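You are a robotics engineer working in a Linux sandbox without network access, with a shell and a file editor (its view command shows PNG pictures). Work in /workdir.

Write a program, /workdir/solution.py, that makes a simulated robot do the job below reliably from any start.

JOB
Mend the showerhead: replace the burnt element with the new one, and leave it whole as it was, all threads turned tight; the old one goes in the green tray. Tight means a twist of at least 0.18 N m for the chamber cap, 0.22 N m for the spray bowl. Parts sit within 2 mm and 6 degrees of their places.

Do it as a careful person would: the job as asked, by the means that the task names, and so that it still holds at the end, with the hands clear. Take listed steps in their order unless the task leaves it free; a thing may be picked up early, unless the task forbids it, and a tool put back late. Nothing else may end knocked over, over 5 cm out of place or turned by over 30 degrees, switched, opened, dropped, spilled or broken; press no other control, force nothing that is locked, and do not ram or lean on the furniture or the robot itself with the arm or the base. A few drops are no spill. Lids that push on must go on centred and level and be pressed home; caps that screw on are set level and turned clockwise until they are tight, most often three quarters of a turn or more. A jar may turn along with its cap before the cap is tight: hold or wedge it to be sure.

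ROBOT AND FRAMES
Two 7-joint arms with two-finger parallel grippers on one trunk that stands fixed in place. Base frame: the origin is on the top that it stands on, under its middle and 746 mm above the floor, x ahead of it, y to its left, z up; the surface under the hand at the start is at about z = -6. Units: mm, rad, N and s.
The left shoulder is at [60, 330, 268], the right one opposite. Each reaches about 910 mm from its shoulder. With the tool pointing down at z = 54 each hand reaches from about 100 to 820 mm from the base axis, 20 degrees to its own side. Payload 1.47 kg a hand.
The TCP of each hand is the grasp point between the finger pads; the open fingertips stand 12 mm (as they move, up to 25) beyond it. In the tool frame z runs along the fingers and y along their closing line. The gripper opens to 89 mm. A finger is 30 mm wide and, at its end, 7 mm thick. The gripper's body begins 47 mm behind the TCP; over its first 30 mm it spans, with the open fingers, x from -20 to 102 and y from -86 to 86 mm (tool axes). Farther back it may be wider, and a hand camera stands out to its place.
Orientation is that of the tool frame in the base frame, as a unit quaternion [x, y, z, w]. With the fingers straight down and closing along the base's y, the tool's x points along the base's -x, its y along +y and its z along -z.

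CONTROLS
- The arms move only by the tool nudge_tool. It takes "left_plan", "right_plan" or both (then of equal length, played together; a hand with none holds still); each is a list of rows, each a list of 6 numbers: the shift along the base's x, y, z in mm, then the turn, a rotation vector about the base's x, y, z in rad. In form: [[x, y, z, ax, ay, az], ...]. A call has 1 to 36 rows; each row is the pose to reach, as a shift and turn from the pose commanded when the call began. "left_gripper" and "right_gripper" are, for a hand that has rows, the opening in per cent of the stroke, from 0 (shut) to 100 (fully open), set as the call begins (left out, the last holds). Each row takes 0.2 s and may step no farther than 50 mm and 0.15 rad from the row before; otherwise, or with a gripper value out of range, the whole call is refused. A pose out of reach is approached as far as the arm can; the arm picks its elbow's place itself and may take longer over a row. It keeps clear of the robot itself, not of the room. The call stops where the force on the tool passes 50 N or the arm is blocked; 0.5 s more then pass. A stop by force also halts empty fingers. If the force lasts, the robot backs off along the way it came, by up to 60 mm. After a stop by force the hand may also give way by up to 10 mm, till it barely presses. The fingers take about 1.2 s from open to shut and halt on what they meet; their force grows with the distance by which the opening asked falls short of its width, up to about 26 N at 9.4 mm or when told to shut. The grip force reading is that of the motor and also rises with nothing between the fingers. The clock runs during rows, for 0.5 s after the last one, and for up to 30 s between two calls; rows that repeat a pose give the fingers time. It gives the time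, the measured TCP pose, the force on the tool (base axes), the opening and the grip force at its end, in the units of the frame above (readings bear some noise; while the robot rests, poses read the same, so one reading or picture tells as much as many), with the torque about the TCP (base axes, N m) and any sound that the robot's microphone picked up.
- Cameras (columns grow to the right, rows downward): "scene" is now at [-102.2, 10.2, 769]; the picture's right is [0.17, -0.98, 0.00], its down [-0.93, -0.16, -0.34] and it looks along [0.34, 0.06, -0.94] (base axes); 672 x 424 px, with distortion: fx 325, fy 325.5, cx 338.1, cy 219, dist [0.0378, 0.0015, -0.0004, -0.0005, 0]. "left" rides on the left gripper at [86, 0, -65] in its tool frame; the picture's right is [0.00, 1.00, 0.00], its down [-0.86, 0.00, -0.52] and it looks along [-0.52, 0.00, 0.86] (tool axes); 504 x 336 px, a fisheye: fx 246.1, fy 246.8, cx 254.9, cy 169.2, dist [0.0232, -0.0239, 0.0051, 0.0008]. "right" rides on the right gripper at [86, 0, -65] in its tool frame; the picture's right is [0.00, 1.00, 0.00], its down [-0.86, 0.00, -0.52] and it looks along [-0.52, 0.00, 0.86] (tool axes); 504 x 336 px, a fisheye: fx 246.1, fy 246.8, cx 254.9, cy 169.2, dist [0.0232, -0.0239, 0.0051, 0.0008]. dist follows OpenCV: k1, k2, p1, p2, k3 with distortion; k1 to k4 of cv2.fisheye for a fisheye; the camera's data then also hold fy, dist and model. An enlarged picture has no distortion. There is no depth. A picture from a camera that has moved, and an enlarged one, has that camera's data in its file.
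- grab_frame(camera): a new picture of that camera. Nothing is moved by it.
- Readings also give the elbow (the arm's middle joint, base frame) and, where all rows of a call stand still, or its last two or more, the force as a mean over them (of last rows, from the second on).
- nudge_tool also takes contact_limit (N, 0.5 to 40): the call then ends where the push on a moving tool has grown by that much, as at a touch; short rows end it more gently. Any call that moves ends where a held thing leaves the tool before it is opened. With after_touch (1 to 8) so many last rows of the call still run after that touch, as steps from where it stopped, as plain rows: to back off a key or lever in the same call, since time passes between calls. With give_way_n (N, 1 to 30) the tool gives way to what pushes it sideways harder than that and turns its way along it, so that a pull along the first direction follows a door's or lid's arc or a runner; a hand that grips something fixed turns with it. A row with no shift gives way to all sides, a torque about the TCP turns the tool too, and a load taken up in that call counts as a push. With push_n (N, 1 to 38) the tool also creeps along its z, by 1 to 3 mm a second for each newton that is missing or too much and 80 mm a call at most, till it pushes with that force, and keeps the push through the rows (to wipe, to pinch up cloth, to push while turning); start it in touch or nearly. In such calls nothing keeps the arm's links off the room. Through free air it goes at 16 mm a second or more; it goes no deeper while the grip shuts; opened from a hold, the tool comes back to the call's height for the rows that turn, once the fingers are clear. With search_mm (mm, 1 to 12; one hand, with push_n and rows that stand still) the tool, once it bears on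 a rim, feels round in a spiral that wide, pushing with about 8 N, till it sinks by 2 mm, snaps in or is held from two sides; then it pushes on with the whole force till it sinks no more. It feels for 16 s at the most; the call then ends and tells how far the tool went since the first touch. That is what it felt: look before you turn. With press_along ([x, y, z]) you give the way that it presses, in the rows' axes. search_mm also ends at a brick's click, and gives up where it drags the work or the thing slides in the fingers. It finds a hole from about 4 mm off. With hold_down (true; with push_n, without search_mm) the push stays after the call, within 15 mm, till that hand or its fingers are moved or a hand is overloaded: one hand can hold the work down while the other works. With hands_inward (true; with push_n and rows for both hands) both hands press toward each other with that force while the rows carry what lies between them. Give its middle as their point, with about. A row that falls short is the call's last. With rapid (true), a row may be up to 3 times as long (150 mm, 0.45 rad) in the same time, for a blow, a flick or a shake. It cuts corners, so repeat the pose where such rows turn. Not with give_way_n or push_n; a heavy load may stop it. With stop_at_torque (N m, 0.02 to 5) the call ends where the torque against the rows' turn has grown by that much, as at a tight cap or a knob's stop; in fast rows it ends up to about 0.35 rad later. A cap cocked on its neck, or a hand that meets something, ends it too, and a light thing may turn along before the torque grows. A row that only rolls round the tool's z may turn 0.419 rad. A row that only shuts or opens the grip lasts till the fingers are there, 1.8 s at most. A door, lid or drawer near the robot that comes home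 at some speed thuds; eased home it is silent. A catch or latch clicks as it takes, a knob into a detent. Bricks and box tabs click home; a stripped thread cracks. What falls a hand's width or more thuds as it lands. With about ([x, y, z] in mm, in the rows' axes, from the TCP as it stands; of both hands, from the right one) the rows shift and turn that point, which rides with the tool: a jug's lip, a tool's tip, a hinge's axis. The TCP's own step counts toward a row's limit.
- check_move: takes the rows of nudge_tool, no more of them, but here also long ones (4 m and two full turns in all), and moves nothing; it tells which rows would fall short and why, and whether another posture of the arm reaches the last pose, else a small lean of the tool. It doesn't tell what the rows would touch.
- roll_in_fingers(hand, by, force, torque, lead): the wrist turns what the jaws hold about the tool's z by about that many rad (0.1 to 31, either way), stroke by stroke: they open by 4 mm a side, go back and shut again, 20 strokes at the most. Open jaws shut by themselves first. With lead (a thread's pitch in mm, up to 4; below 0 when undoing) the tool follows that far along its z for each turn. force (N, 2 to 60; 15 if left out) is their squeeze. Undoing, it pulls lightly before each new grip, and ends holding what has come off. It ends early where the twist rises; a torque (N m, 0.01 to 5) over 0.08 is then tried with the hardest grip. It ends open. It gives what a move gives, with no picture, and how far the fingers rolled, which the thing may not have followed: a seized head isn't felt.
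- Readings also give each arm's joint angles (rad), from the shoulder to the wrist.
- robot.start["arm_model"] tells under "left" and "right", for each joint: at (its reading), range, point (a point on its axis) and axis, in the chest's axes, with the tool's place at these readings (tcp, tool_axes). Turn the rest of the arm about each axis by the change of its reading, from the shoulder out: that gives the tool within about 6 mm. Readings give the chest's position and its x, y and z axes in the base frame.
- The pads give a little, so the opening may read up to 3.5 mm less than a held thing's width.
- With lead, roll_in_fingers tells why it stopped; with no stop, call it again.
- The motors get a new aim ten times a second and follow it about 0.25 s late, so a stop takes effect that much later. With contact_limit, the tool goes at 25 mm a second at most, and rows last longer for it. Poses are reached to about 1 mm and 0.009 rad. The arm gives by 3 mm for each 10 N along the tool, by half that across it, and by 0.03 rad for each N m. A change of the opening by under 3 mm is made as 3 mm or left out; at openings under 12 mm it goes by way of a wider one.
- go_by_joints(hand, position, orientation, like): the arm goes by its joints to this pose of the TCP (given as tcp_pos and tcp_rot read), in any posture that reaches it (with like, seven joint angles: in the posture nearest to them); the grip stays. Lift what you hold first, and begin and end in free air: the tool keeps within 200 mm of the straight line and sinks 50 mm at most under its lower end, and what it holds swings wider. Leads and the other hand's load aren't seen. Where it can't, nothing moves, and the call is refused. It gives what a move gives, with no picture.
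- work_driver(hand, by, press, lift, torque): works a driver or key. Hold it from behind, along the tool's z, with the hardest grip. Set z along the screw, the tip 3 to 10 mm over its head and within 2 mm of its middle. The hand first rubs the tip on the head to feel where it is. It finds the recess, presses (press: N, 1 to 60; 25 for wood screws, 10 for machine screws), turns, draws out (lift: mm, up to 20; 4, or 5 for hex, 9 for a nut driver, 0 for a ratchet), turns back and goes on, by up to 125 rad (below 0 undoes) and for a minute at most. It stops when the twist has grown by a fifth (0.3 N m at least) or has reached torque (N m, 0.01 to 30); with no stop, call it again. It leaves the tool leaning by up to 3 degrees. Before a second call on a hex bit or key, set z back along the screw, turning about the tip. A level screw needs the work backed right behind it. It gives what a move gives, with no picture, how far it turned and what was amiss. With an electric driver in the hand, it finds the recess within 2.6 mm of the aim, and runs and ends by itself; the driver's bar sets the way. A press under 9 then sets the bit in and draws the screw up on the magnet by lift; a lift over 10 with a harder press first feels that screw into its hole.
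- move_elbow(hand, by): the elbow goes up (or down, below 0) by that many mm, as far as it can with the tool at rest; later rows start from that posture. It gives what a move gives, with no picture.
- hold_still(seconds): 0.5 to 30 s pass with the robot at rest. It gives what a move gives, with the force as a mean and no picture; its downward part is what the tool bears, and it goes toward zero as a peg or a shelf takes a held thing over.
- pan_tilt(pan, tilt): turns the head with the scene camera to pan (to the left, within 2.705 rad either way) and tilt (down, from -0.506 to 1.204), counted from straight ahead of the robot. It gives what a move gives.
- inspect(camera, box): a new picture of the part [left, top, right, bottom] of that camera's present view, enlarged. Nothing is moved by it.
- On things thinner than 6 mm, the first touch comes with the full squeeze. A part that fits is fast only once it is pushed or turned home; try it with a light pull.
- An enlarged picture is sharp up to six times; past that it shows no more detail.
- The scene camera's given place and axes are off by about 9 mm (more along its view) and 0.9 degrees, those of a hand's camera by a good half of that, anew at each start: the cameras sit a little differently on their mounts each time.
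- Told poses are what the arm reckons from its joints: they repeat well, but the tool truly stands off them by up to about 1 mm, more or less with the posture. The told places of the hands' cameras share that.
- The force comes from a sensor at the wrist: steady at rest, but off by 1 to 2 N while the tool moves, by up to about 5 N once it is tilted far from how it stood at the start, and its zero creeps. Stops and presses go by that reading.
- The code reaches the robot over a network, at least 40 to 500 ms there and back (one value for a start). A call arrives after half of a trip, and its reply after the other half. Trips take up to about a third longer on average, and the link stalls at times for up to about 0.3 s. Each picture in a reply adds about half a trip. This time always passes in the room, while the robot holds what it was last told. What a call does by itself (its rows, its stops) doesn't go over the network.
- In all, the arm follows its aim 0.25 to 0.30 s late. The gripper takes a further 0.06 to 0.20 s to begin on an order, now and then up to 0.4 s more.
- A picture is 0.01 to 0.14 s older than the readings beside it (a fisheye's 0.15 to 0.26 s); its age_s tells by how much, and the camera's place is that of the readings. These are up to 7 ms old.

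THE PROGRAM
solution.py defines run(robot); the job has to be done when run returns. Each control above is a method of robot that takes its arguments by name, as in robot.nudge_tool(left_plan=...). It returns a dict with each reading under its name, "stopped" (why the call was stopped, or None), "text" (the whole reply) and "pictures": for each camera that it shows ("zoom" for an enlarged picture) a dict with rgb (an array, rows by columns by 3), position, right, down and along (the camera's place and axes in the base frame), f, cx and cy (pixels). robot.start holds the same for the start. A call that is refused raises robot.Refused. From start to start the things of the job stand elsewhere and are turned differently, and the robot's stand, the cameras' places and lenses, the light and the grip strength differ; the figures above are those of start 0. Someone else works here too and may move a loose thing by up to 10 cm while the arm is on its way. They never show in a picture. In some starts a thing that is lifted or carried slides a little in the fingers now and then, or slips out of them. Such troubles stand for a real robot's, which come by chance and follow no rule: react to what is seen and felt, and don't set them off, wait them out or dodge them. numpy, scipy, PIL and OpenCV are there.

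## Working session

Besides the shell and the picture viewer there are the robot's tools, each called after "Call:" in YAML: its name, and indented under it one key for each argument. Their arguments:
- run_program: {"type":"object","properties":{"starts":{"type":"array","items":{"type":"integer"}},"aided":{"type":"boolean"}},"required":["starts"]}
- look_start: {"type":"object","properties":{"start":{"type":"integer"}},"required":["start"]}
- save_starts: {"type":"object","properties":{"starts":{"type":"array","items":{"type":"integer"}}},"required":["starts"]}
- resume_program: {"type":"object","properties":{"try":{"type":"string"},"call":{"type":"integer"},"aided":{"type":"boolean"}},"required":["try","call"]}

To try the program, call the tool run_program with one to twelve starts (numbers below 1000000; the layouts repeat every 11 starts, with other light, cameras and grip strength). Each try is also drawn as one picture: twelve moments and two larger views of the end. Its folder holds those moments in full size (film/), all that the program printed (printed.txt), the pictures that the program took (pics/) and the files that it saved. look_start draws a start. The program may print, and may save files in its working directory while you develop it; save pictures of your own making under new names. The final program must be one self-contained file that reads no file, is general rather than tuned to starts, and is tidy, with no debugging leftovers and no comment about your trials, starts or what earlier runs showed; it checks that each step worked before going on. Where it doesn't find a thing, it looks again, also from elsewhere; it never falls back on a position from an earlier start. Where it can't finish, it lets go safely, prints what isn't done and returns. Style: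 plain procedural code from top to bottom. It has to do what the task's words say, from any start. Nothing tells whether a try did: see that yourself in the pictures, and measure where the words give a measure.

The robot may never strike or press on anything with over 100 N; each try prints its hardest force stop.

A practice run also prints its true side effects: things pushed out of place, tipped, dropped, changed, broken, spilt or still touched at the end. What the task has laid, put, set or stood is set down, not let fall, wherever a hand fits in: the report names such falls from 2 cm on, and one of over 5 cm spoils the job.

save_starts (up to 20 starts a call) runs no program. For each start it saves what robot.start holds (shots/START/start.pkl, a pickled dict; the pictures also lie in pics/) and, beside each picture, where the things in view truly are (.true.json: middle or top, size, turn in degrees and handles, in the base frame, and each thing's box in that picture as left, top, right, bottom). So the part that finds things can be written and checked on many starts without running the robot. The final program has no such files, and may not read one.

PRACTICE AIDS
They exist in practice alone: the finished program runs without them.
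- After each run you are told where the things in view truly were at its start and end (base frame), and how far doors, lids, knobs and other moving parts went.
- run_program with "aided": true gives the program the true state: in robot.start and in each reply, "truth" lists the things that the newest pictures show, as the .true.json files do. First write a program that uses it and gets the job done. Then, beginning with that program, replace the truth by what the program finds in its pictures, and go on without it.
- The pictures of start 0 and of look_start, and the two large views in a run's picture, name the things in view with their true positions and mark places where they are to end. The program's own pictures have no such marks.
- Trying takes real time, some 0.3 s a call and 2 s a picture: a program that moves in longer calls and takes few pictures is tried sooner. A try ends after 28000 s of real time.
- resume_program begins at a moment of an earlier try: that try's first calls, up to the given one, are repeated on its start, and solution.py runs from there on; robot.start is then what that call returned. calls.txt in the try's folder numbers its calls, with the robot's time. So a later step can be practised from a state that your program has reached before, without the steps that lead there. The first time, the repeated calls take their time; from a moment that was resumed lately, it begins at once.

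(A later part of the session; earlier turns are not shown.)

```bash
cd /workdir && cat src/30_arm.py src/40_plan.py
```

```text
# ---------------------------------------------------------------- model of the arms

HANDS = ('left', 'right')
OTHER = {'left': 'right', 'right': 'left'}
SHOULDER = {'left': np.array([60.0, 330, 268]), 'right': np.array([60.0, -330, 268])}
JOINT_SENSE = {'left': np.array([-1.0, 1, -1, 1, -1, 1, -1]), 'right': np.ones(7)}
JOINT_LOW = np.array([-3.054, -2.024, -3.054, -0.052, -3.054, -1.658, -3.054])
JOINT_HIGH = np.array([3.054, 2.059, 3.054, 3.159, 3.054, 3.106, 3.054])
UPPER_ARM = np.array([52.5, 0, 293])
FOREARM = np.array([-77.5, 0, 342.5])
WRIST_TO_TCP = np.array([-76, 0, 246.8])
ROLL_LIMIT = 2.7
TRUNK = [drum(48, 0, 100), moved(upright(-14, 0, 0), brick(172, 52, 96, 122)),
         moved(frame((-15, 0, 120), rot_y(-0.196)), brick(38, 38, 0, 620))]
ARM_FEET = [moved(upright(*SHOULDER[hand][:2], 0), solid) for hand in HANDS
            for solid in (drum(64, -10, 30), drum(50, 30, 200),
                          moved(upright(-25, 0, 0), brick(170, 136, -10, 6)))]
UNDER_ROBOT = list(product((-40, 115), (-390, 390)))

# Balls (x, y, z, radius) that cover each link of the right arm, from the shoulder to the tool.
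LINK_BALLS = [np.array(balls, float) for balls in (
    [(0, -15, 0, 62), (0, 65, 0, 63), (0, 65, 80, 63), (0, 55, 140, 63), (0, 0, 150, 58)],
    [(10, 0, 220, 58), (52, 25, 293, 58)],
    [(0, -65, 0, 55), (-50, -55, 60, 55), (-77, -10, 130, 53), (-77, 0, 200, 51)],
    [(0, -15, -100, 48), (0, -55, -55, 38), (0, -55, 0, 43)],
    [(0, 15, 0, 47), (-76, 0, 0, 45), (-76, 0, 60, 45)],
    [(0, 0, -130, 45), (0, 20, -90, 35), (0, -20, -90, 35), (55, 0, -88, 24), (90, 0, -70, 24)])]
NEAR_SHOULDER, PAST_WRIST, FINGERS = slice(0, 6), slice(13, None), slice(-6, None)


def link_frames(hand, postures):
    """Origins and axes of the links, the tool last, for each of the postures."""
    q = np.atleast_2d(postures).T
    shoulder = np.tile(SHOULDER[hand], (q.shape[1], 1))
    R2 = rot_z(q[0]) @ rot_y(q[1])
    R3 = R2 @ rot_z(q[2])
    R4 = R3 @ rot_y(q[3])
    R5 = R4 @ rot_z(q[4])
    R6 = R5 @ rot_y(q[5])
    elbow = shoulder + R3 @ UPPER_ARM
    wrist = elbow + R4 @ FOREARM
    return [(shoulder, R2), (shoulder, R3), (elbow, R4), (wrist, R5), (wrist, R6),
            (wrist + R6 @ WRIST_TO_TCP, R6 @ rot_z(q[6] + np.pi))]


def tool_poses(hand, postures):
    return [frame(p, R) for p, R in zip(*link_frames(hand, postures)[-1])]


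def tool_balls(opening):
    fingers = [(0, side * (opening / 2 + y), z, radius) for side in (1, -1)
               for y, z, radius in ((2, 8, 14), (9, -18, 17), (22, -45, 22))]
    return np.vstack([LINK_BALLS[-1], fingers])


def arm_balls(hand, postures, opening):
    """Centres (posture, ball, xyz) and radii of the balls that cover an arm."""
    balls = LINK_BALLS[:-1] + [tool_balls(opening)]
    mirror = np.array([1, JOINT_SENSE[hand][0], 1])
    centres = [origin[:, None] + np.einsum('nij,bj->nbi', R, link[:, :3] * mirror)
               for (origin, R), link in zip(link_frames(hand, postures), balls)]
    return np.concatenate(centres, 1), np.vstack(balls)[:, 3]


def solve_postures(hand, position, axes, q7, wrist=1, shoulder=1):
    """Postures for tool poses, given the last joint and the two branches; NaN out of reach."""
    R6 = axes @ rot_z(np.pi - q7)
    span = position - R6 @ WRIST_TO_TCP - SHOULDER[hand]
    upper, fore = np.linalg.norm(UPPER_ARM), np.linalg.norm(FOREARM)
    straight = np.arctan2(UPPER_ARM[0], UPPER_ARM[2]) - np.arctan2(FOREARM[0], FOREARM[2])
    with np.errstate(invalid='ignore'):
        q4 = straight + np.arccos(((span ** 2).sum(1) - upper ** 2 - fore ** 2) / (2 * upper * fore))
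        span4, span6 = rot_y(-q4) @ UPPER_ARM + FOREARM, np.einsum('nji,nj->ni', R6, span)
        bend = np.arccos(span4[:, 2] / np.hypot(span6[:, 0], span6[:, 2]))
    q6 = wrap(-wrist * bend - np.arctan2(span6[:, 0], span6[:, 2]))
    span5 = np.einsum('nij,nj->ni', rot_y(q6), span6)
    q5 = wrap(np.arctan2(0, span4[:, 0]) - np.arctan2(span5[:, 1], span5[:, 0]))
    R3 = R6 @ rot_y(-q6) @ rot_z(-q5) @ rot_y(-q4)
    side = np.where(R3[:, 2, 0] < 0, shoulder, -shoulder)
    q1 = np.arctan2(side * R3[:, 1, 2], side * R3[:, 0, 2])
    q2 = side * np.arccos(np.clip(R3[:, 2, 2], -1, 1))
    q3 = np.arctan2(side * R3[:, 2, 1], -side * R3[:, 2, 0])
    return np.c_[q1, q2, q3, q4, q5, q6, q7]


def pointed(hand, postures, directions):
    """The postures with the wrist bent so that the tool points in these directions."""
    x, y, z = np.einsum('nji,nj->in', link_frames(hand, postures)[2][1], unit(directions))
    return np.c_[postures[:, :4], np.arctan2(y, x), np.arctan2(np.hypot(x, y), z), postures[:, 6]]


def joint_room(postures):
    """Each posture's least distance from the end of a joint's range."""
    return np.nan_to_num(np.minimum(postures - JOINT_LOW, JOINT_HIGH - postures).min(-1), nan=-1)


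def postures_for(hand, T, count):
    """Postures within the joints' ranges that put the tool at a pose."""
    found = np.vstack([solve_postures(hand, T[:3, 3], T[:3, :3], np.linspace(-3, 3, count), *branches)
                       for branches in product((1, -1), repeat=2)])
    return found[joint_room(found) > 0]


# A station is a pose of the tool with its closing line level: x, y, z, roll and pitch. Roll turns it
# about the vertical, from where the camera is farthest from the shoulder, pitch about the closing line.

def bearing_of(hand, position):
    offset = np.asarray(position)[..., :2] - SHOULDER[hand][:2]
    return np.arctan2(offset[..., 1], offset[..., 0])


def station_of(hand, T):
    azimuth = np.arctan2(T[0, 1], -T[1, 1])
    return np.r_[T[:3, 3], wrap(azimuth - bearing_of(hand, T[:3, 3])), np.arctan2(T[2, 0], -T[2, 2])]


def axes_at(hand, stations):
    return rot_z(bearing_of(hand, stations) + stations[..., 3]) @ DOWN @ rot_y(stations[..., 4])


def pose_at(hand, station):
    return frame(station[:3], axes_at(hand, station))


def above(station, height):
    return station + (0, 0, height, 0, 0)


def usual_postures(hand, stations):
    """The postures at these stations that have the elbow on top."""
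    stations = np.atleast_2d(stations)
    return solve_postures(hand, stations[:, :3], axes_at(hand, stations), -stations[:, 3])
# ---------------------------------------------------------------- planning

WIDE_GAP = 22.0
HOLD_OPENING = 40.0
LOOK_HEIGHT = 60.0
FINGER_PLAY = 20.0
FINGER_LENGTH = 25.0
ANY_WAY = 16
REST = {'left': np.array([310.0, 500, 400, 0, 0]), 'right': np.array([310.0, -500, 400, 0, 0])}
LONGEST_HOP = [0.5, 0.5, 0.7, 0.6, 1, 1, 1.6]
ROLLS = np.linspace(-ROLL_LIMIT, ROLL_LIMIT, 15)
STROKES = np.arange(6)[:, None] + np.arange(10)


def ball_gaps(centres, radii, other_centres, other_radii):
    """Gap between each posture of one arm and each posture of the other."""
    d = cdist(centres.reshape(-1, 3), other_centres.reshape(-1, 3))
    d = (d.reshape(-1, *other_centres.shape[:2]) - other_radii).min(2)
    return (d.reshape(*centres.shape[:2], -1) - radii[:, None]).min(1)


def room_gaps(w, hand, postures, opening, solids):
    """For each posture the arm's gap to the solids, the table, the trunk and itself."""
    centres, radii = arm_balls(hand, np.nan_to_num(postures), opening)
    gaps = distance_to(solids + TRUNK, centres) - radii
    far, near = centres[:, PAST_WRIST], centres[:, NEAR_SHOULDER]
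    own = (np.linalg.norm(far[:, :, None] - near[:, None], axis=-1) - radii[NEAR_SHOULDER]).min(2)
    own = np.minimum(own, distance_to(ARM_FEET, far)) - radii[PAST_WRIST]
    above = (centres[..., 2] - radii - w.table)[:, :FINGERS.start] + 8
    # By swinging its elbow aside the arm gets a little nearer to its foot than in one plane.
    both = np.vstack([postures, w.posture[hand]])
    *room, present = np.minimum(joint_room(both - [0, 0, 0, 0.15, 0, 0, 0]) - 0.03, 2.85 - np.abs(both[:, 6]))
    return np.where(np.array(room) > min(0, present - 0.05), np.c_[gaps, own, above].min(1), -np.inf)


def present_balls(w, hand):
    return arm_balls(hand, w.posture[hand], w.opening[hand])


def supposing(w, **changes):
    """The world as it would be with these changes."""
    return SimpleNamespace(**{**vars(w), **changes})


def load_pose(w, hand):
    return w.pose[hand] @ w.load[hand].in_tool


def with_loads(w, hands):
    """The poses of the things that stand, and of those in these hands."""
    return {**{w.load[hand].name: load_pose(w, hand) for hand in hands if hand in w.load}, **w.things}


def arm_gaps(w, hand, postures, opening, but=()):
    """For each posture the arm's gap to everything known but the things named."""
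    centres, radii = present_balls(w, hand)
    unknown = [solid for solid in w.unknown if (distance_to([solid], centres) - radii).min() > 3]
    gaps = room_gaps(w, hand, postures, opening, solids_of(with_loads(w, [OTHER[hand]]), but) + unknown)
    balls = arm_balls(hand, np.nan_to_num(postures), opening)
    return np.minimum(gaps, ball_gaps(*balls, *present_balls(w, OTHER[hand]))[:, 0])


def load_gaps(w, points, other_arm):
    """Gap from each set of points on a load to everything known and to the other arm's balls."""
    centres, radii = other_arm
    to_arm = (cdist(points.reshape(-1, 3), centres[0]) - radii).min(1).reshape(points.shape[:-1])
    return np.minimum(distance_to(solids_of(w.things) + TRUNK + ARM_FEET, points), to_arm).min(-1)


def through(corners, longest_step):
    """Points along a chain of corners, in steps no longer than given for each coordinate."""
    legs = [np.linspace(a, b, 2 + int(np.max(np.abs(b - a) / longest_step)))[1:]
            for a, b in zip(corners, corners[1:])]
    return np.vstack([corners[0], *legs])


def passing_gap(w, hand, postures):
    """The least gap of the arm and its load, which may slide down in the fingers, in these postures.
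    While a thing is lost, the fingers keep high enough to pass over it."""
    floor = w.table + 35 + 100 * bool(w.lost)
    tips = link_frames(hand, np.nan_to_num(postures))[-1][0]
    gap = min(arm_gaps(w, hand, postures, w.opening[hand]).min(), tips[:, 2].min() - floor)
    if hand in w.load and gap > 0:
        points = apply(w.load[hand].in_tool, surface_points(w.load[hand].name))
        points = np.array([apply(T, points) for T in tool_poses(hand, postures)])
        points = np.hstack([points, points - (0, 0, PARTS[w.load[hand].name].slide)])
        centres, radii = arm_balls(hand, postures, 0)
        own = np.linalg.norm(points[:, :, None] - centres[:, None, NEAR_SHOULDER], axis=-1) - radii[NEAR_SHOULDER]
        others = load_gaps(w, points, present_balls(w, OTHER[hand]))
        gap = min(gap, min(own.min(), others.min(), points[..., 2].min() - w.table) + 8)
    return gap


def route_gap(w, hand, corners):
    return passing_gap(w, hand, usual_postures(hand, through(corners, [15, 15, 15, 0.15, 0.1])))


def climb_gap(w, hand, station, top):
    """The least gap on the way straight up from a station, as far as that way narrows."""
    gap = route_gap(w, hand, [station, above(station, top - station[2])])
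    return gap if gap < route_gap(w, hand, [station, station]) - 1 else np.inf


def plan_routes(w, hand, start, goal):
    """Lists of stations that lead up, across and down from start to goal, the low and roomy ones first."""
    across = unit(np.r_[start[1] - goal[1], goal[0] - start[0]])
    halfway = (start[3:] + goal[3:]) / 2
    attitudes = (halfway, start[3:], goal[3:], (start[3], goal[4]), (goal[3], start[4]), (0, 0))
    climbs = {top: min(climb_gap(w, hand, end, top) for end in (start, goal))
              for top in max(start[2], goal[2]) + np.array([0, 20, 45, 80, 130, 200, 280])}
    options = sorted((top + abs(aside) / 2 + 8 * timing, top, aside, timing, False) for top, aside, timing in
                     product(climbs, (0, 70, -70, 160, -160, 280, -280), range(len(attitudes))))
    least_gap = 8 if hand in w.load else 3
    while options:
        cost, top, aside, timing, checked = heappop(options)
        first, last = above(start, top - start[2]), above(goal, top - goal[2])
        via = np.r_[(first + last)[:2] / 2 + aside * across, top, attitudes[timing]]
        corners = [first, via, last] if aside or timing else [first, last]
        if checked:
            yield [start] + corners + [goal]
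        elif climbs[top] > least_gap:
            gap = min(route_gap(w, hand, corners), climbs[top] + 8)
            if gap > least_gap:
                heappush(options, (cost + 15 * max(0, WIDE_GAP - gap), top, aside, timing, True))


def nearest_posture(hand, T, like):
    postures = postures_for(hand, T, 300)
    return postures[np.linalg.norm(postures - like, axis=1).argmin()] if len(postures) else None


def hops_through(w, hand, corners):
    """Postures in short hops through these. A load that hangs down at both ends does so all the way."""
    hops = through(corners, LONGEST_HOP)
    first, last = (T[:3, 2] for T in tool_poses(hand, hops[[0, -1]]))
    if hand in w.load and max(first[2], last[2]) < -0.8 and hops[[0, -1], 5].min() > 0:
        return pointed(hand, hops, np.linspace(first, last, len(hops)))
    return hops


def length_of(hand, hops):
    """How far the tool goes through these postures, with something added for the turning of the joints."""
    steps = np.diff(link_frames(hand, hops)[-1][0], axis=0)
    return np.linalg.norm(steps, axis=1).sum() + 20 * np.abs(np.diff(hops, axis=0)).sum()


def plan_swing(w, hand, goal):
    """Postures that lead in short hops from the present one to the goal, on the shortest roomy way; or None."""
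    start, chance, ways = w.posture[hand], np.random.default_rng(0), [[]]
    for rise in (80, 160, 260):
        ends = [nearest_posture(hand, raised(tool_poses(hand, end)[0], rise), end) for end in (start, goal)]
        ends = [end for end in ends if end is not None]
        ways += [[end] for end in ends] + [ends]
    ways += [[np.mean(vias or [start, goal], 0) + chance.normal(0, spread, 7)]
             for spread in np.linspace(0.1, 0.5, 25) for vias in ways]
    wanted = min(WIDE_GAP, passing_gap(w, hand, np.array([start, goal]))) - 2
    best, widest = None, -np.inf
    ways = [hops_through(w, hand, [start, *vias, goal]) for vias in ways]
    for hops in sorted(ways, key=lambda hops: length_of(hand, hops)):
        gap = passing_gap(w, hand, through(hops, 0.04))
        if gap > widest:
            best, widest = hops[1:], gap
        if gap >= wanted:
            break
    return best if widest >= np.clip(wanted, -3, 10 if hand in w.load else 5) else None


def stations_round(hand, T, tool_on_thing, ways):
    """Stations that put the tool so on a thing at pose T, for so many ways to turn it on its axis."""
    return np.array([station_of(hand, T @ upright(0, 0, 0, 2 * np.pi * way / ways) @ tool_on_thing)
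                     for way in range(ways)])


def is_barred(w, stations):
    """Which of the stations are much like one that the arm has failed to reach."""
    steps = np.atleast_2d(stations)[:, None] - np.reshape(w.barred, (-1, 5))
    return (np.abs(steps) < (8, 8, 8, 0.3, 0.1)).all(2).any(1)
< truncated lines 310-315 >
...ual_postures(hand, [above(*pair) for pair in product(stations, heights)])
    gaps = arm_gaps(w, hand, postures, opening, but).reshape(len(stations), -1).min(1)
    gaps[is_barred(w, stations)] = -np.inf
    roll = stations[:, 3]
    merit = np.minimum(gaps, WIDE_GAP) - np.abs(roll + w.posture[hand][6]) - 1.2 * np.abs(roll)
    merit[0] += favour_first
    return stations[merit.argmax()], gaps[merit.argmax()]


def grips_for(name):
    """Ways to grip a part, the plainest first: the tool's pose on it, the width gripped, and a handicap."""
    part, grips = PARTS[name], []
    if part.round:
        return [(frame((0, 0, part.grip), DOWN), part.width, 0)]
    length, width, _ = 2 * SOLIDS[name][-1].half
    for pitch, (turn, width) in product((0, 0.3, -0.3, 0.55, -0.55), ((0, width), (np.pi / 2, length))):
        # The tool leans about its fingertips' lower corner, which so stays clear of what is under the handle.
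        corner = np.array([-15 * np.sign(pitch), 0, FINGER_LENGTH])
        on_handle = frame((corner[0] * (1 - abs(pitch)), 0, part.grip - FINGER_LENGTH), DOWN @ rot_y(pitch))
        handicap = len(grips) + 8 * (name == 'bowl' and len(grips) > 0)
        grips.append((upright(0, 0, 0, turn) @ on_handle @ frame(-corner), width, handicap))
    return grips


def tray_stations(w, hand, in_tool, opening):
    """Sets of stations that lay an element in the tray so that it sinks toward the middle, the flattest first."""
    rim, balls, ways = apply(w.things['tray'], EDGES['tray'][0][:, :3]), tool_balls(opening), []
    for pitch, offset in product((1.2, 0.9, 0.6, 0.3, 0, -0.3, -0.6), (0, 20, -20)):
        tool = frame(axes=DOWN @ rot_y(pitch))
        part = tool @ in_tool
        lowest = apply(part, surface_points('old element'))[:, 2].min()
        on_floor = frame(-np.r_[part[:2, 3] + 28 * unit(part[:2, 2]), lowest]) @ tool
        stations = stations_round(hand, w.things['tray'] @ upright(offset, 0, TRAY_FLOOR), on_floor, ANY_WAY)
        free = [(cdist(rim, apply(pose_at(hand, station), balls[:, :3])) - balls[:, 3]).min() > 3
                for station in stations]
        if 0.25 < tilt_of(part) < 1.7 and any(free):
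            ways.append((abs(offset) / 50 - tilt_of(part), stations[free]))
    return [stations for _, stations in sorted(ways, key=lambda way: way[0])]


def plan_tray(w, hand, in_tool, opening):
    """The station and gap for laying an element in the tray: the flattest way that has room enough."""
    best = None, -np.inf
    for stations in tray_stations(w, hand, in_tool, opening):
        station, gap = roomiest(w, hand, stations, opening, ['tray'])
        if gap > best[1]:
            best = station, gap
        if gap > WIDE_GAP - 4:
            break
    return best


def seat_of(w, name):
    return w.things['body'] @ upright(0, 0, PARTS[name].seat, w.seat_yaw.get(name, np.pi / 2))


def onward_gap(w, hand, name, tool_on_thing, opening):
    """The gap that the hand will have where an element that it grips in this way has to go."""
    other = OTHER[hand]
    if other in w.load:
        w = supposing(w, load={}, posture={**w.posture, other: usual_postures(other, REST[other])[0]},
                      things={thing: T for thing, T in w.things.items() if thing != name})
    if name == 'old element':
        return plan_tray(w, hand, np.linalg.inv(tool_on_thing), opening)[1]
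    stations = stations_round(hand, seat_of(w, name), tool_on_thing, 2)
    return roomiest(w, hand, stations, opening, w.mounted + ['body'])[1]


def grip_on_lying(w, hand, name, but):
    """The best grip from straight above on a part that has fallen over; rather with the camera toward its foot."""
    T, stations = w.things[name], []
    way = min(WAYS_TO_LIE[name], key=lambda way: abs(way.tilt - tilt_of(T)))
    turns = way.turn + np.linspace(0, 2 * np.pi, 2 if way.tilt < np.pi else ANY_WAY, endpoint=False)
    for turn, side in product(turns, (1, -1)):
        axes = rot_z(np.arctan2(-T[1, 2], -T[0, 2]) + turn) @ DOWN
        x, y, z = apply(T, (0, 0, way.waist)) + side * way.aside * axes[:, 1]
        stations.append(station_of(hand, frame((x, y, max(z - way.depth, w.table + 3) + FINGER_LENGTH), axes)))
    station, gap = roomiest(w, hand, np.array(stations), way.width + FINGER_PLAY, but, 6)
    return SimpleNamespace(station=station, width=way.width, gap=gap)


def grip_on_standing(w, hand, name, but):
    """The best grip on a part that stands; on an element, one that also suits the place where it has to go."""
    best = SimpleNamespace(merit=-np.inf)
    for tool_on_thing, width, handicap in grips_for(name):
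        stations = stations_round(hand, w.things[name], tool_on_thing, ANY_WAY if PARTS[name].round else 2)
        station, gap = roomiest(w, hand, stations, width + FINGER_PLAY, but)
        if 'element' in name and min(gap, 16) - handicap > best.merit:
            gap = min(gap, onward_gap(w, hand, name, tool_on_thing, width + FINGER_PLAY))
        if min(gap, 16) - handicap >= best.merit:
            best = SimpleNamespace(station=station, width=width, gap=gap, merit=min(gap, 16) - handicap)
    return best


def plan_grip(w, hand, name):
    """The station, width and gap of the hand's best grip on a part."""
    T, showerhead = w.things[name], w.mounted + ['body']
    grip_on = grip_on_lying if lies(T) else grip_on_standing
    best = grip_on(w, hand, name, showerhead if name in w.mounted else [name])
    if best.gap <= 3 and is_astray(w, name, T):
        # Whether the fingers fit in beside what the part has fallen on is left to their touch.
        return grip_on(w, hand, name, showerhead + [name, 'tray', 'block'])
    return best


def plan_offers(w, hand):
    """Postures that hold the load upright in free air, where the other hand has room to take it; the best first."""
    load, options = w.load[hand], []
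    for x, y, z, yaw in product((170, 240), (-110, 0, 110), (170, 260, 350, 440), np.radians(range(0, 360, 30))):
        postures = postures_for(hand, upright(x, y, z, yaw) @ np.linalg.inv(load.in_tool), 24)
        postures = postures[joint_room(postures) > 0.2]
        if len(postures):
            gaps = arm_gaps(w, hand, postures, load.width + FINGER_PLAY)
            merit = np.minimum(gaps, 45) - 3 * np.abs(postures - w.posture[hand]).sum(1) - 0.05 * z
            if gaps[merit.argmax()] > WIDE_GAP:
                options.append((merit.max(), postures[merit.argmax()]))
    for _, posture in sorted(options, key=lambda option: -option[0]):
        things = {**w.things, load.name: tool_poses(hand, posture)[0] @ load.in_tool}
        way = plan_grip(supposing(w, posture={**w.posture, hand: posture}, things=things), OTHER[hand], load.name)
        if way.gap > 3 and joint_room(usual_postures(OTHER[hand], above(way.station, 130))) > 0:
            yield posture


def hold_pose(body, out, side):
    """Tool pose on the pipe, leaning out from the bowl and to one side, its tips just off the table."""
    past_axis = (21 - (HOLD_OPENING / 2 + 6) * abs(np.sin(side))) / np.cos(side) - 15 * np.sin(out)
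    lean = from_step([108, 0, PIPE[2, 3], side, 0, 0]) @ frame(axes=rot_y(out))
    return body @ lean @ frame((0, 0, FINGER_LENGTH - min(past_axis / np.cos(out), 14)), DOWN)


def plan_hold(w, worker, body, errands):
    """The roomiest way to hold the body at this pose while the worker turns above it; None if none."""
    holder, solids = OTHER[worker], solids_of(w.things, but=w.mounted + ['body'])
    heights = [w.table + PARTS[name].seat + PARTS[name].grip for name in ('cap', 'bowl')] + [220]
    turning = usual_postures(worker, [(*body[:2, 3], z, roll, 0) for roll, z in product(ROLLS, heights)])
    turning_gaps = room_gaps(w, worker, turning, 70, solids).reshape(len(ROLLS), -1).min(1)
    if turning_gaps[STROKES].min(1).max() < 5:
        return None
    sweep, best = arm_balls(worker, np.nan_to_num(turning), 70), None
    solids.append(moved(body, drum(50, 45, 220)))
    arms_cross = body[:3, 0] @ unit(SHOULDER[worker] - SHOULDER[holder])
    ill_suited = 10 * (2 - len(errands)) + 10 * max(arms_cross, 0)
    for out, side in product(np.radians([10, 20, 30]), np.radians([0, -15, 15, -30, 30])):
        postures = postures_for(holder, hold_pose(body, out, side), 40)
        postures = postures[(joint_room(postures) > 0.12) & (np.abs(postures[:, 2]) < 1.3)
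                            & (np.abs(postures[:, 4]) < 1.6) & (postures[:, 5] > 0.25)]
        gaps = room_gaps(w, holder, postures, HOLD_OPENING, solids)
        postures, gaps = postures[gaps > 5], gaps[gaps > 5]
        if not len(postures):
            continue
        balls = arm_balls(holder, postures, HOLD_OPENING)
        between = ball_gaps(*balls, *sweep).reshape(len(postures), len(ROLLS), -1).min(2)
        gaps = np.minimum(np.minimum(between, turning_gaps)[:, STROKES].min(2), gaps[:, None])
        blocked = sum(ball_gaps(*balls, *errand).max(1) < WIDE_GAP for errand in errands)
        backward = np.maximum(np.abs(postures[:, 0]) - 1.4, 0)
        awkward = 3 * np.abs(postures[:, 2]) + 20 * backward + 5 * abs(side) + 6 * blocked + ill_suited
        merit = np.minimum(gaps, WIDE_GAP) + 0.02 * gaps - awkward[:, None]
        i, j = np.unravel_index(merit.argmax(), merit.shape)
        if gaps[i, j] > 5 and (best is None or merit[i, j] > best.merit):
            best = SimpleNamespace(merit=merit[i, j], gap=gaps[i, j], lean=(out, side), posture=postures[i],
                                   rolls=ROLLS[STROKES[j, [0, -1]]])
    return best


def plan_shift(w, hand, goal, margin):
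    """Stations for sliding the whole showerhead by its rib toward the goal, and the share of the way they make."""
    start, together = w.things['body'], w.mounted + ['body']
    step = step_between(start, goal)
    way = [upright(*(start[:3, 3] + s[:3]), yaw_of(start) + s[5])
           for s in through([0 * step, step], [8, 8, 8, 1, 1, 0.06])]
    rib = np.linalg.inv(start) @ w.things['bowl']
    points = np.vstack([surface_points('body'), apply(rib, surface_points('bowl'))])
    solids = solids_of(w.things, together)
    gaps = distance_to(solids + TRUNK + ARM_FEET, np.array([apply(T, points) for T in way])).min(1)
    free, best = gaps > min(margin, gaps[0] - 1), None
    for first in stations_round(hand, w.things['bowl'], grips_for('bowl')[0][0], 2):
        on_body = np.linalg.inv(start) @ pose_at(hand, first)
        stations = np.array([station_of(hand, T @ on_body) for T in way])
        stations[:, 3] = np.unwrap(stations[:, 3])
        postures = usual_postures(hand, np.vstack([stations, above(stations, LOOK_HEIGHT)]))
        gaps = arm_gaps(w, hand, postures, 32, together).reshape(2, -1).min(0)
        count = int(np.cumprod(free & (gaps > margin / 2) & ~is_barred(w, stations)).sum())
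        merit = 30 * count + gaps[:count].min(initial=WIDE_GAP) - np.abs(stations[:, 3]).max()
        if best is None or merit > best.merit:
            best = SimpleNamespace(merit=merit, stations=stations[:count], share=count / len(way),
                                   station=first, width=PARTS['bowl'].width, gap=gaps[0])
    return best


def errands_of(w, hand):
    """Balls of the arm's free postures at the new element and at the tray, for those that it reaches."""
    grips = [tool_on_thing for tool_on_thing, _, _ in grips_for('new element')[:6]]
    stations = {'new element': [stations_round(hand, w.things['new element'], T, 2) for T in grips],
                'tray': tray_stations(w, hand, np.linalg.inv(grips[0]), 36)}
    errands = []
    for name in stations:
        postures = usual_postures(hand, np.vstack(stations[name]))
        gaps = room_gaps(w, hand, postures, 36, solids_of(w.things, w.mounted + ['body', name]))
        free = (gaps > 5) & (postures[:, 3] > 0.8)
        if free.any():
            errands.append(arm_balls(hand, postures[free][::1 + free.sum() // 12], 36))
    return errands


def inside_table(w, spots):
    """How far the spots lie within the part of the table that is known: that between what stands on it."""
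    feet = np.vstack([apply(T, surface_points(thing)) for thing, T in w.things.items()])
    hull = ConvexHull(np.vstack([feet[feet[:, 2] < w.table + 10, :2], UNDER_ROBOT])).equations
    return -(spots @ hull[:, :2].T + hull[:, 2]).max(-1)


def plan_site(w, reluctance):
    """Choose the hand that works, where the showerhead stands meanwhile, and how it is held."""
    home = w.things['body']
    errands = {hand: errands_of(w, hand) for hand in HANDS}
    shifts = [reach * np.array([np.cos(a), np.sin(a)]) for reach in (35, 70, 110, 160)
              for a in np.radians(range(0, 360, 30))]
    sites = [(0.03 * np.linalg.norm(shift) + 3 * abs(turn), shift, turn)
             for shift, turn in product([np.zeros(2)] + shifts, np.radians(range(-120, 121, 15)))]
    best = None
    for cost, shift, turn in sorted(sites, key=lambda site: site[0]):
        cost += reluctance * (cost > 0)
        if (best is not None and best.merit > WIDE_GAP - 2 - cost) or (cost and 'bowl' not in w.mounted):
            break
        body = upright(*(home[:2, 3] + shift), w.table, yaw_of(home) + turn)
        if cost and (inside_table(w, body[:2, 3]) < 15
                     or all(plan_shift(w, hand, body, 12).share < 1 for hand in HANDS)):
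            continue
        for worker in HANDS:
            hold = plan_hold(w, worker, body, errands[worker])
            if hold and (best is None or hold.merit - cost > best.merit):
                best = SimpleNamespace(merit=hold.merit - cost, body=body, hold=hold, worker=worker, away=cost > 0)
    return best


def free_spots(w, name):
    """Poses for a part on bare table, well apart and the best first."""
    radius, worker = max(solid.half[0] for solid in SOLIDS[name]), w.site.worker
    body = w.things['body'][:2, 3]
    spots = body + np.array(list(product(range(-450, 451, 15), repeat=2)))
    spots = spots[inside_table(w, spots) > radius / 2]
    points = np.stack([np.c_[spots, np.full(len(spots), w.table + z)] for z in (5, 50, 100, 160)], 1)
    holder = arm_balls(OTHER[worker], w.site.hold.posture, HOLD_OPENING)
    room = np.minimum(load_gaps(w, points, holder), distance_to(TRUNK, points).min(1) - 30) - radius
    spots, room = spots[room > 15], room[room > 15]
    stations = [(*spot, w.table + 100, roll, 0) for spot, roll in product(spots, (-1.5, 0, 1.5))]
    postures = usual_postures(worker, np.reshape(stations, (-1, 5)))
    arm_room = np.clip(arm_gaps(w, worker, postures, 70), 0, 40).reshape(-1, 3).mean(1)
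    stretch = np.abs(np.linalg.norm(spots - SHOULDER[worker][:2], axis=1) - 350)
    merit = np.minimum(room, 50) + arm_room - 0.1 * np.linalg.norm(spots - body, axis=1) - 0.003 * stretch ** 2
    chosen = []
    for spot in spots[np.argsort(-merit)]:
        if all(np.linalg.norm(spot - other) > 60 for other in chosen):
            chosen.append(spot)
    return [upright(*spot, w.table) for spot in chosen[:10]]
```

```bash
cd /workdir && sed -n 172,182p src/40_plan.py; cat src/50_motion.py src/60_edges.py
```

```text
def is_barred(w, stations):
    """Which of the stations are much like one that the arm has failed to reach."""
    steps = np.atleast_2d(stations)[:, None] - np.reshape(w.barred, (-1, 5))
    return (np.abs(steps) < (8, 8, 8, 0.3, 0.1)).all(2).any(1)


def roomiest(w, hand, stations, opening, but=(), favour_first=0):
    """The station with room on the way down to it that takes the least rolling, and its gap."""
    heights = np.linspace(0, LOOK_HEIGHT, 4)
# ---------------------------------------------------------------- moving

def require(condition, trouble):
    if not condition:
        raise RuntimeError(trouble)


def take_readings(w, reply):
    for hand in HANDS:
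        if f'{hand}_tcp_pos' in reply:
            axes = Rotation.from_quat(reply[f'{hand}_tcp_rot']).as_matrix()
            w.pose[hand] = frame(reply[f'{hand}_tcp_pos'], axes)
            w.posture[hand] = JOINT_SENSE[hand] * reply[f'{hand}_joint angles']
            w.opening[hand] = reply[f'{hand}_gripper_width']
            w.force[hand] = np.array(reply[f'{hand}_force'])
            w.twist[hand] = reply[f'{hand}_wrist_torque'][2]


def command(w, control, **arguments):
    reply = getattr(w.robot, control)(**arguments)
    take_readings(w, reply)
    if 'passed its limit' in str(reply.get('stopped')):
        w.aim = dict(w.pose)
        raise RuntimeError('an arm ran into something unseen')
    return reply


def nudge(w, hand, rows, opening=None, **options):
    """One call of nudge_tool. Keeps track of the pose commanded; tells why the call was stopped, or None."""
    rows = np.asarray(rows, float)
    options[f'{hand}_plan'] = rows.tolist()
    if opening is not None:
        options[f'{hand}_gripper'] = min(100.0, opening / 0.89)
    stopped = command(w, 'nudge_tool', **options)['stopped']
    w.aim[hand] = stepped(w.aim[hand], rows[-1])
    if stopped or 'push_n' in options or not is_at(w, hand, w.aim[hand]):
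        w.aim[hand] = w.pose[hand]
    return stopped


def is_at(w, hand, T, shift=4.0, turn=0.04):
    step = step_between(w.pose[hand], T)
    return np.linalg.norm(step[:3]) < shift and np.linalg.norm(step[3:]) < turn


def play(w, hand, corners, **options):
    """Lead the tool through these poses. True if it got to the last one."""
    poses = []
    for A, B in zip([w.aim[hand]] + corners, corners):
        step = step_between(A, B)
        count = 1 + int(max(np.linalg.norm(step[:3]) / 41, np.linalg.norm(step[3:]) / 0.124))
        poses += [stepped(A, step * (i + 1) / count) for i in range(count)]
    for first in range(0, len(poses), 22):
        batch = poses[first:first + 22]
        stopped = nudge(w, hand, [step_between(w.aim[hand], T) for T in batch], **options)
        if stopped or not is_at(w, hand, batch[-1], 8, 0.025):
            return False
    return True


def within_reach(w, hand, poses):
    """Whether the robot itself finds that the tool can go through these poses."""
    some = [poses[i] for i in np.linspace(0, len(poses) - 2, min(len(poses) - 1, 35)).round().astype(int)]
    rows = [step_between(w.aim[hand], T).tolist() for T in some + poses[-1:]]
    return 'every row is in reach' in command(w, 'check_move', **{f'{hand}_plan': rows})['text']


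def eased(count):
    """Shares of a way, with a gentle start and end, in steps of at most one in so many."""
    count = int(np.ceil(count))
    steps = np.r_[0.5, np.ones(count - 1), 0.5] if count > 1 else np.ones(1)
    return np.cumsum(steps) / steps.sum()


def move_straight(w, hand, T, stride=20.0, **options):
    step = step_between(w.aim[hand], T)
    shares = eased(max(np.linalg.norm(step[:3]) / stride, np.linalg.norm(step[3:]) / 0.11))
    return play(w, hand, [stepped(w.aim[hand], share * step) for share in shares], **options)


def settle(w, hand, T):
    """Go to a pose nearby as exactly as the arm can."""
    for attempt in range(3):
        log(w, '   settle', attempt, step_between(w.pose[hand], T) * [1, 1, 1, 100, 100, 100])  # dbg
        if (np.abs(step_between(w.pose[hand], T)) < np.repeat([0.65, 0.0075], 3)).all():
            break
        if np.allclose(w.aim[hand], T):
            w.aim[hand] = stepped(T, 0.7 * step_between(T, w.pose[hand]))
        move_straight(w, hand, T)


def set_fingers(w, hand, opening):
    nudge(w, hand, np.zeros((1, 6)), opening)


def weigh(w, hand):
    """The upward force on the tool at rest."""
    nudge(w, hand, np.zeros((3, 6)))
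    return w.force[hand][2]


def still_holds(w, hand):
    """Whether the load is yet between the fingers. One that isn't is given up as lost."""
    if hand in w.load and w.opening[hand] < w.load[hand].width - 4:
        print(f'The {w.load[hand].name} slipped out of the {hand} hand.')
        log_slip(w, hand)  # dbg
        w.lost[w.load[hand].name] = load_pose(w, hand)[:2, 3]
        del w.load[hand]
    return hand in w.load


def take_posture(w, hand, posture):
    """Go to a posture by the joints, in hops short enough to keep to the planned way. True if the arm got there."""
    hops, loaded = plan_swing(w, hand, posture), hand in w.load
    if hops is None:
        return False
    for hop, T in zip(hops, tool_poses(hand, hops)):
        try:
            command(w, 'go_by_joints', hand=hand, position=T[:3, 3].tolist(),
                    orientation=Rotation.from_matrix(T[:3, :3]).as_quat().tolist(),
                    like=(JOINT_SENSE[hand] * hop).tolist())
        except w.robot.Refused:
            return False
        w.aim[hand] = w.pose[hand]
        if still_holds(w, hand) != loaded or not is_at(w, hand, T):
            return False
    return True


def poses_along(hand, corners, stride):
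    poses = []
    for a, b in zip(corners, corners[1:]):
        fine = np.linspace(a, b, 21)
        turning = np.hypot(20 * np.abs(wrap(np.diff(bearing_of(hand, fine) + fine[:, 3]))).max(), b[4] - a[4])
        count = max(np.linalg.norm(b[:3] - a[:3]) / stride, turning / 0.12)
        poses += [pose_at(hand, a + share * (b - a)) for share in eased(count)]
    return poses


def follow_route(w, hand, goal, then):
    """Take the hand over and round everything to a station, if it can go on from there to the pose given.
    True if it got there; if it is stopped, it goes back the way it came."""
    loaded = hand in w.load
    for route in islice(plan_routes(w, hand, station_of(hand, w.pose[hand]), goal), 0, 5, 2):
        poses = poses_along(hand, route, 22 if loaded else 35)
        if within_reach(w, hand, poses + [then]):
            arrived = play(w, hand, poses)
            log(w, 'travel', hand, len(poses), goal, arrived)  # dbg
            if still_holds(w, hand) == loaded and not arrived:
                steps = np.array([step_between(w.pose[hand], T) for T in poses]) * np.repeat([1, 100], 3)
                play(w, hand, poses[np.linalg.norm(steps, axis=1).argmin()::-1])
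            return arrived
    log(w, 'NO ROUTE', hand, goal)  # dbg
    return False


def travel(w, hand, station, height=0.0):
    """Take the hand, elbow on top, to some height above a station to which it can go down. True if it got there."""
    goal, below, loaded = above(station, height), pose_at(hand, station), hand in w.load
    here, there = usual_postures(hand, [above(station_of(hand, w.pose[hand]), 15), goal])
    # With the upper arm twisted, or over a long roll, rows would swing the elbow far aside: then go by the joints.
    if abs(w.posture[hand][2]) > 1.5 and joint_room(here) > 0.2:
        take_posture(w, hand, here)
    arrived = abs(there[6] - w.posture[hand][6]) < 2 and follow_route(w, hand, goal, below)
    if arrived and abs(there[6] - w.posture[hand][6]) < 0.7 and abs(w.posture[hand][2]) < 1.9:
        return True
    if still_holds(w, hand) == loaded and take_posture(w, hand, there):
        log(w, 'swing', hand, loaded, goal)  # dbg
        return not height or within_reach(w, hand, [below])
    return still_holds(w, hand) == loaded and follow_route(w, hand, goal, below)


def rest(w, hand):
    """Take a hand up and out of the way. True if it got there."""
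    return (is_at(w, hand, pose_at(hand, REST[hand])) or take_posture(w, hand, usual_postures(hand, REST[hand])[0])
            or travel(w, hand, REST[hand]))


def make_way(w, hands):
    for hand in hands:
        if hand != w.holder and hand not in w.load:
            rest(w, hand)
# ---------------------------------------------------------------- fitting edges to pictures

# An edge is a table of rows: a point, the direction of the edge there, and a radius. The radius is
# zero for a sharp edge; else the row stands for the outline, on one side, of a cylinder round the point.

def ring(radius, height, count, x=0.0, y=0.0):
    turns = rot_z(np.linspace(0, 2 * np.pi, count, endpoint=False))
    return np.c_[radius * turns[..., 0] + (x, y, height), turns[..., 1], np.zeros(count)]


def line(a, b, count, radius=0.0):
    points = np.linspace(a, b, 2 * count + 1)[1::2]
    return np.c_[points, np.tile(np.r_[unit(np.subtract(b, a)), radius], (count, 1))]


def flanks(radius, low, high, count):
    return np.vstack([line((0, 0, low), (0, 0, high), count, side * radius) for side in (1, -1)])


def oblong(length, width, height, count, corner=1.0):
    x, y, along = length / 2, width / 2, round(count * length / (length + width) / 2)
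    return np.vstack([edge for s in (1, -1) for edge in (
        line((corner - x, s * y, height), (x - corner, s * y, height), along),
        line((s * x, corner - y, height), (s * x, y - corner, height), count // 2 - along))])


def placed(T, edges):
    edges = np.vstack(edges)
    return np.c_[apply(T, edges[:, :3]), edges[:, 3:6] @ T[:3, :3].T, edges[:, 6]]


NOZZLES = [ring(1.1, 75, 4, radius * np.sin(a), radius * np.cos(a))
           for radius, count in ((15.4, 10), (25.3, 16), (35.1, 22), (45.0, 28))
           for a in np.linspace(0, 2 * np.pi, count, endpoint=False)]
PRINTED = ([line((0, -200, v), (0, 200, v), 14) for v in (0, 138, 300)]
           + [line((0, u, 10), (0, u, 290), 16) for u in (-210, 210)]
           + [line((0, u, 140), (0, u, 265), 4) for u in (101, 0, -101)]
           + [line((0, u, 10), (0, u, 135), 4) for u in (101, -50)])
ELEMENT_EDGES = [ring(16.1, 11.8, 24), ring(13.1, 42, 16), flanks(13.3, 18, 40, 3), oblong(22, 12, 62, 20)]
EDGES = {
    'body': [ring(46.1, 55, 56), ring(50.1, 55, 24), ring(54.2, 44, 32), placed(PIPE, [flanks(11, 70, 128, 10)])],
    'bowl': [ring(58.8, 74.2, 48), oblong(60, 12, 89, 24)],
    'cap': [ring(25.7, 43, 32), ring(26.2, 0, 32), flanks(26, 0, 42, 6), ring(2.8, 55.3, 8)],
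    'disc': [ring(28.1, 2.8, 40), ring(11.1, 17, 16), ring(5.5, 17, 12)],
    'old element': ELEMENT_EDGES,
    'new element': ELEMENT_EDGES,
    'tray': [oblong(130, 100, 28, 48, 12)],
    'block': [oblong(60, 60, 14, 32, 3)],
    'leaflet': [placed(PAGE, PRINTED)],
}
LYING_ELEMENT_EDGES = (
    [ring(15.7, 9, 20), ring(15.7, 14.1, 20), flanks(15.7, 9.5, 13.5, 2), oblong(21, 11.6, 61.7, 20, 2)]
    + [ring(13.3, z, 11) for z in np.linspace(19, 38.2, 5)]
    + [line((x, y, 46), (x, y, 60), 5) for x, y in product((10.5, -10.5), (5.8, -5.8))]
    + [placed(frame((0, y, 0)), [flanks(1.7, 2, 8, 3)]) for y in (8, -8)])
LYING_EDGES = {
    'bowl': [ring(55, 0, 48), ring(50.5, 0, 32), ring(58.8, 74.2, 48),
             *(flanks(55 + z / 18.5, z - 1, z + 1, 1) for z in range(4, 72, 7))],
    'cap': [ring(26.2, 0, 32), ring(22.5, 0, 24), ring(25.7, 43, 32), flanks(26, 0, 42, 8), flanks(4.5, 44, 55, 3)],
    'disc': [ring(28.1, 0, 40), ring(5.5, 0, 12)],
    'old element': LYING_ELEMENT_EDGES,
    'new element': LYING_ELEMENT_EDGES,
}

# The least match that is convincing for a thing as it stands and, for a part, as it lies.
LEAST_MATCH = {'body': [0.4], 'tray': [0.5], 'block': [0.7], 'leaflet': [0.5], 'bowl': [0.3, 0.68],
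               'cap': [0.35, 0.5], 'disc': [0.35, 0.75], 'old element': [0.5, 0.48], 'new element': [0.5, 0.5]}


def model_of(name, T=np.eye(4)):
    """The edges that a thing may show at a pose like this, its solids, and how well they have to match."""
    edges, least = (LYING_EDGES[name], LEAST_MATCH[name][1]) if lies(T) else (EDGES[name], LEAST_MATCH[name][0])
    return SimpleNamespace(name=name, edges=np.vstack(edges), solids=SOLIDS[name], least_match=least)


def hidden_by(solids, eye, points, skin=0.0):
    """Which of the points lie behind one of the solids, each made thinner by the skin."""
    hidden = np.zeros(len(points), bool)
    for solid in solids:
        start, half = (eye - solid.at[:3, 3]) @ solid.at[:3, :3], solid.half - skin
        ray = (points - eye) @ solid.at[:3, :3] + 1e-9
        middle, spread = -start / ray, np.abs(half / ray)
        if solid.round:
            length = (ray[:, :2] ** 2).sum(1)
            middle[:, 0] = -(ray[:, :2] @ start[:2]) / length
            square = middle[:, 0] ** 2 + (half[0] ** 2 - start[:2] @ start[:2]) / length
            spread[:, 0] = np.sign(square) * np.sqrt(np.abs(square))
        hidden |= np.maximum((middle - spread).max(1), 0) < np.minimum((middle + spread).min(1), 1)
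    return hidden


def project(view, points):
    p = (points - view.pose[:3, 3]) @ view.pose[:3, :3]
    return view.centre + view.f * p[..., :2] / np.maximum(p[..., 2:], 1)


def in_sight(view, points, solids=()):
    pixels = project(view, points)
    inside = ((pixels > 4) & (pixels < np.array(view.image.shape[1::-1]) - 5)).all(-1)
    return inside & ~hidden_by([*view.robot, *solids], view.pose[:3, 3], points)


def sample(image, pixels):
    """Values of an image between its pixels; zero outside."""
    return cv2.remap(image, pixels.astype(np.float32), None, cv2.INTER_LINEAR)


def outline(view, model, T):
    """Points of the model's edges that face the camera, and their normals in the picture; none if seen edge on."""
    eye, edges = view.pose[:3, 3], placed(T, [model.edges])
    points, along, radius = edges[:, :3], edges[:, 3:6], edges[:, 6:]
    aside = np.cross(along, eye - points)
    lean = radius / np.maximum(np.linalg.norm(aside, axis=1, keepdims=True), np.abs(radius) + 1)
    points = points + radius * (np.sqrt(1 - lean ** 2) * unit(aside) + lean * np.cross(unit(aside), along))
    facing = ~hidden_by([moved(T, solid) for solid in model.solids], eye, points, 1.0)
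    facing &= (radius[:, 0] != 0) | (np.linalg.norm(aside, axis=1) > 0.5 * np.linalg.norm(eye - points, axis=1))
    pixels = project(view, points)
    narrow, wide = np.linalg.eigvalsh(np.cov(pixels.T))
    facing &= narrow > 0.04 * wide
    way = unit(project(view, points + along) - pixels)
    return points[facing], (way[:, ::-1] * (1, -1))[facing]


def grain_of(view, blur):
    """At each pixel the cosine and sine of twice the edge's direction, scaled by how distinct it is."""
    gx, gy = (cv2.Sobel(view.image, -1, *order, scale=1 / 8) for order in ((1, 0), (0, 1)))
    tensor = np.dstack([(gx * gx - gy * gy).sum(2), 2 * (gx * gy).sum(2), (gx * gx + gy * gy).sum(2)])
    tensor = cv2.GaussianBlur(tensor, (0, 0), blur)
    return tensor[..., :2] / (tensor[..., 2:] + 2 * np.median(tensor[..., 2]) + 2e-4 / blur)


def agreement(grain, pixels, normals):
    """For rows of pixels, how well the picture's edges there agree with these normals; at most 1."""
    doubled = np.c_[normals[:, 0] ** 2 - normals[:, 1] ** 2, 2 * normals.prod(1)]
    return np.einsum('rpc,pc->rp', sample(grain, pixels), doubled.astype(np.float32))


def nearest_edges(view, pixels, normals, reach):
    """Where the picture has an edge near each of the pixels, along its normal, and how distinct that is."""
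    steps = np.arange(-2 * reach - 1, 2 * reach + 1.1, 0.5)
    profile = sample(view.image, pixels[:, None] + steps[:, None] * normals[:, None])
    slope = np.linalg.norm(profile[:, 2:] - profile[:, :-2], axis=2)
    before, here, after = slope[:, :-2], slope[:, 1:-1], slope[:, 2:]
    distinct = (here > before) * (here >= after) * here ** 2 / (here ** 2 + 0.04 ** 2)
    best = np.arange(len(pixels)), (distinct * np.exp(-0.5 * (steps[2:-2] / reach) ** 2)).argmax(1)
    offset = steps[2:-2] + 0.25 * (after - before) / np.maximum(2 * here - before - after, 1e-6)
    return pixels + np.clip(offset[best], steps[0], steps[-1])[:, None] * normals, distinct[best]


def match(view, model, T, solids=()):
    """How well the model at this pose explains the picture, from 0 to 1. Edges out of sight count little."""
    points, normals = outline(view, model, T)
    seen = in_sight(view, points, solids)
    if seen.sum() < 0.2 * len(model.edges):
        return 0.0
    pixels, normals = project(view, points[seen]), normals[seen]
    slack = 1 + 0.004 * np.linalg.norm(np.ptp(pixels, axis=0))
    miss = np.linalg.norm(nearest_edges(view, pixels, normals, slack)[0] - pixels, axis=1)
    agreeing = agreement(view.grain, pixels[None], normals)[0] / (1 + (miss / slack) ** 4)
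    return agreeing.mean() * min(1, 0.5 + seen.mean())


def fit(view, model, T, play, reach, solids=(), pivot=None):
    """The pose near T at which the model's edges lie on those in the picture, sought within a reach in pixels.
    The play tells how far T may be off along and about its own axes, or those of the pivot."""
    pivot = T if pivot is None else pivot
    on_pivot, x = np.linalg.inv(pivot) @ T, np.zeros(6)
    for reach in np.geomspace(reach, 1.2, 6):
        points, normals = outline(view, model, T)
        seen = in_sight(view, points, solids)
        if seen.sum() < 8:
            break
        found, distinct = nearest_edges(view, project(view, points[seen]), normals[seen], reach)
        points, normals = apply(np.linalg.inv(T), points[seen]), normals[seen]
        for _ in range(3):
            trials = [pivot @ from_step(play * (x + step)) @ on_pivot for step in np.eye(7, 6) / 100]
            *varied, miss = [((project(view, apply(trial, points)) - found) * normals).sum(1) for trial in trials]
            slopes = 100 * (varied - miss)
            weighted = slopes * distinct / (1 + (2 * miss / reach) ** 2)
            x -= np.linalg.solve(weighted @ slopes.T + np.eye(6), weighted @ miss + x)
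        T = pivot @ from_step(play * x) @ on_pivot
    return T


def search(view, model, places, pitch, yaws, attitude=np.eye(4)):
    """The poses, among the places and yaws given, at which the model agrees best with the picture."""
    grain = grain_of(view, max(1, 0.3 * pitch * view.f / np.linalg.norm(places.mean(0) + attitude[:3, 3] - view.pose[:3, 3])))
    tiles = np.unique(places[:, :2] // (20 * pitch), axis=0, return_inverse=True)[1].ravel()
    best = {}
    for tile, yaw in product(np.unique(tiles), yaws):
        near = places[tiles == tile]
        points, normals = outline(view, model, upright(*near.mean(0), yaw) @ attitude)
        if len(points) > 0.3 * len(model.edges):
            scores = agreement(grain, project(view, points + (near - near.mean(0))[:, None]), normals).mean(1)
            key = tile, yaw // 1.1
            if key not in best or scores.max() > best[key][0]:
                best[key] = scores.max(), upright(*near[scores.argmax()], yaw) @ attitude
    return [T for _, T in sorted(best.values(), key=lambda pair: -pair[0])]


def pose_in(picture):
    return frame(picture['position'], Rotation.from_matrix(
        np.c_[picture['right'], picture['down'], picture['along']]).as_matrix())


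def view_from(picture, fix, robot):
    image = cv2.GaussianBlur(np.log(picture['rgb'].astype(np.float32) + 25), (0, 0), 0.8)
    view = SimpleNamespace(pose=pose_in(picture) @ fix, f=picture['f'], centre=np.array([picture['cx'], picture['cy']]),
                           image=image, robot=robot)
    view.grain = grain_of(view, 1.0)
    return view


def robot_solids(w, camera):
    """What of the robot may stand between a camera and the things."""
    solids = TRUNK + ARM_FEET
    for hand in HANDS:
        centres, radii = present_balls(w, hand)
        balls = list(zip(centres[0], radii))[NEAR_SHOULDER if hand == camera else slice(None)]
        solids = solids + [moved(frame(centre), drum(0.85 * radius, -0.7 * radius, 0.7 * radius))
                           for centre, radius in balls]
        for side, (thickness, tip) in product((1, -1), ((12, 26), (26, 2))):
            middle = frame((0, side * (w.opening[hand] + thickness - 2) / 2, 0))
            solids = solids + [moved(w.pose[hand] @ middle, brick(32, thickness, -60, tip))]
    return solids
```

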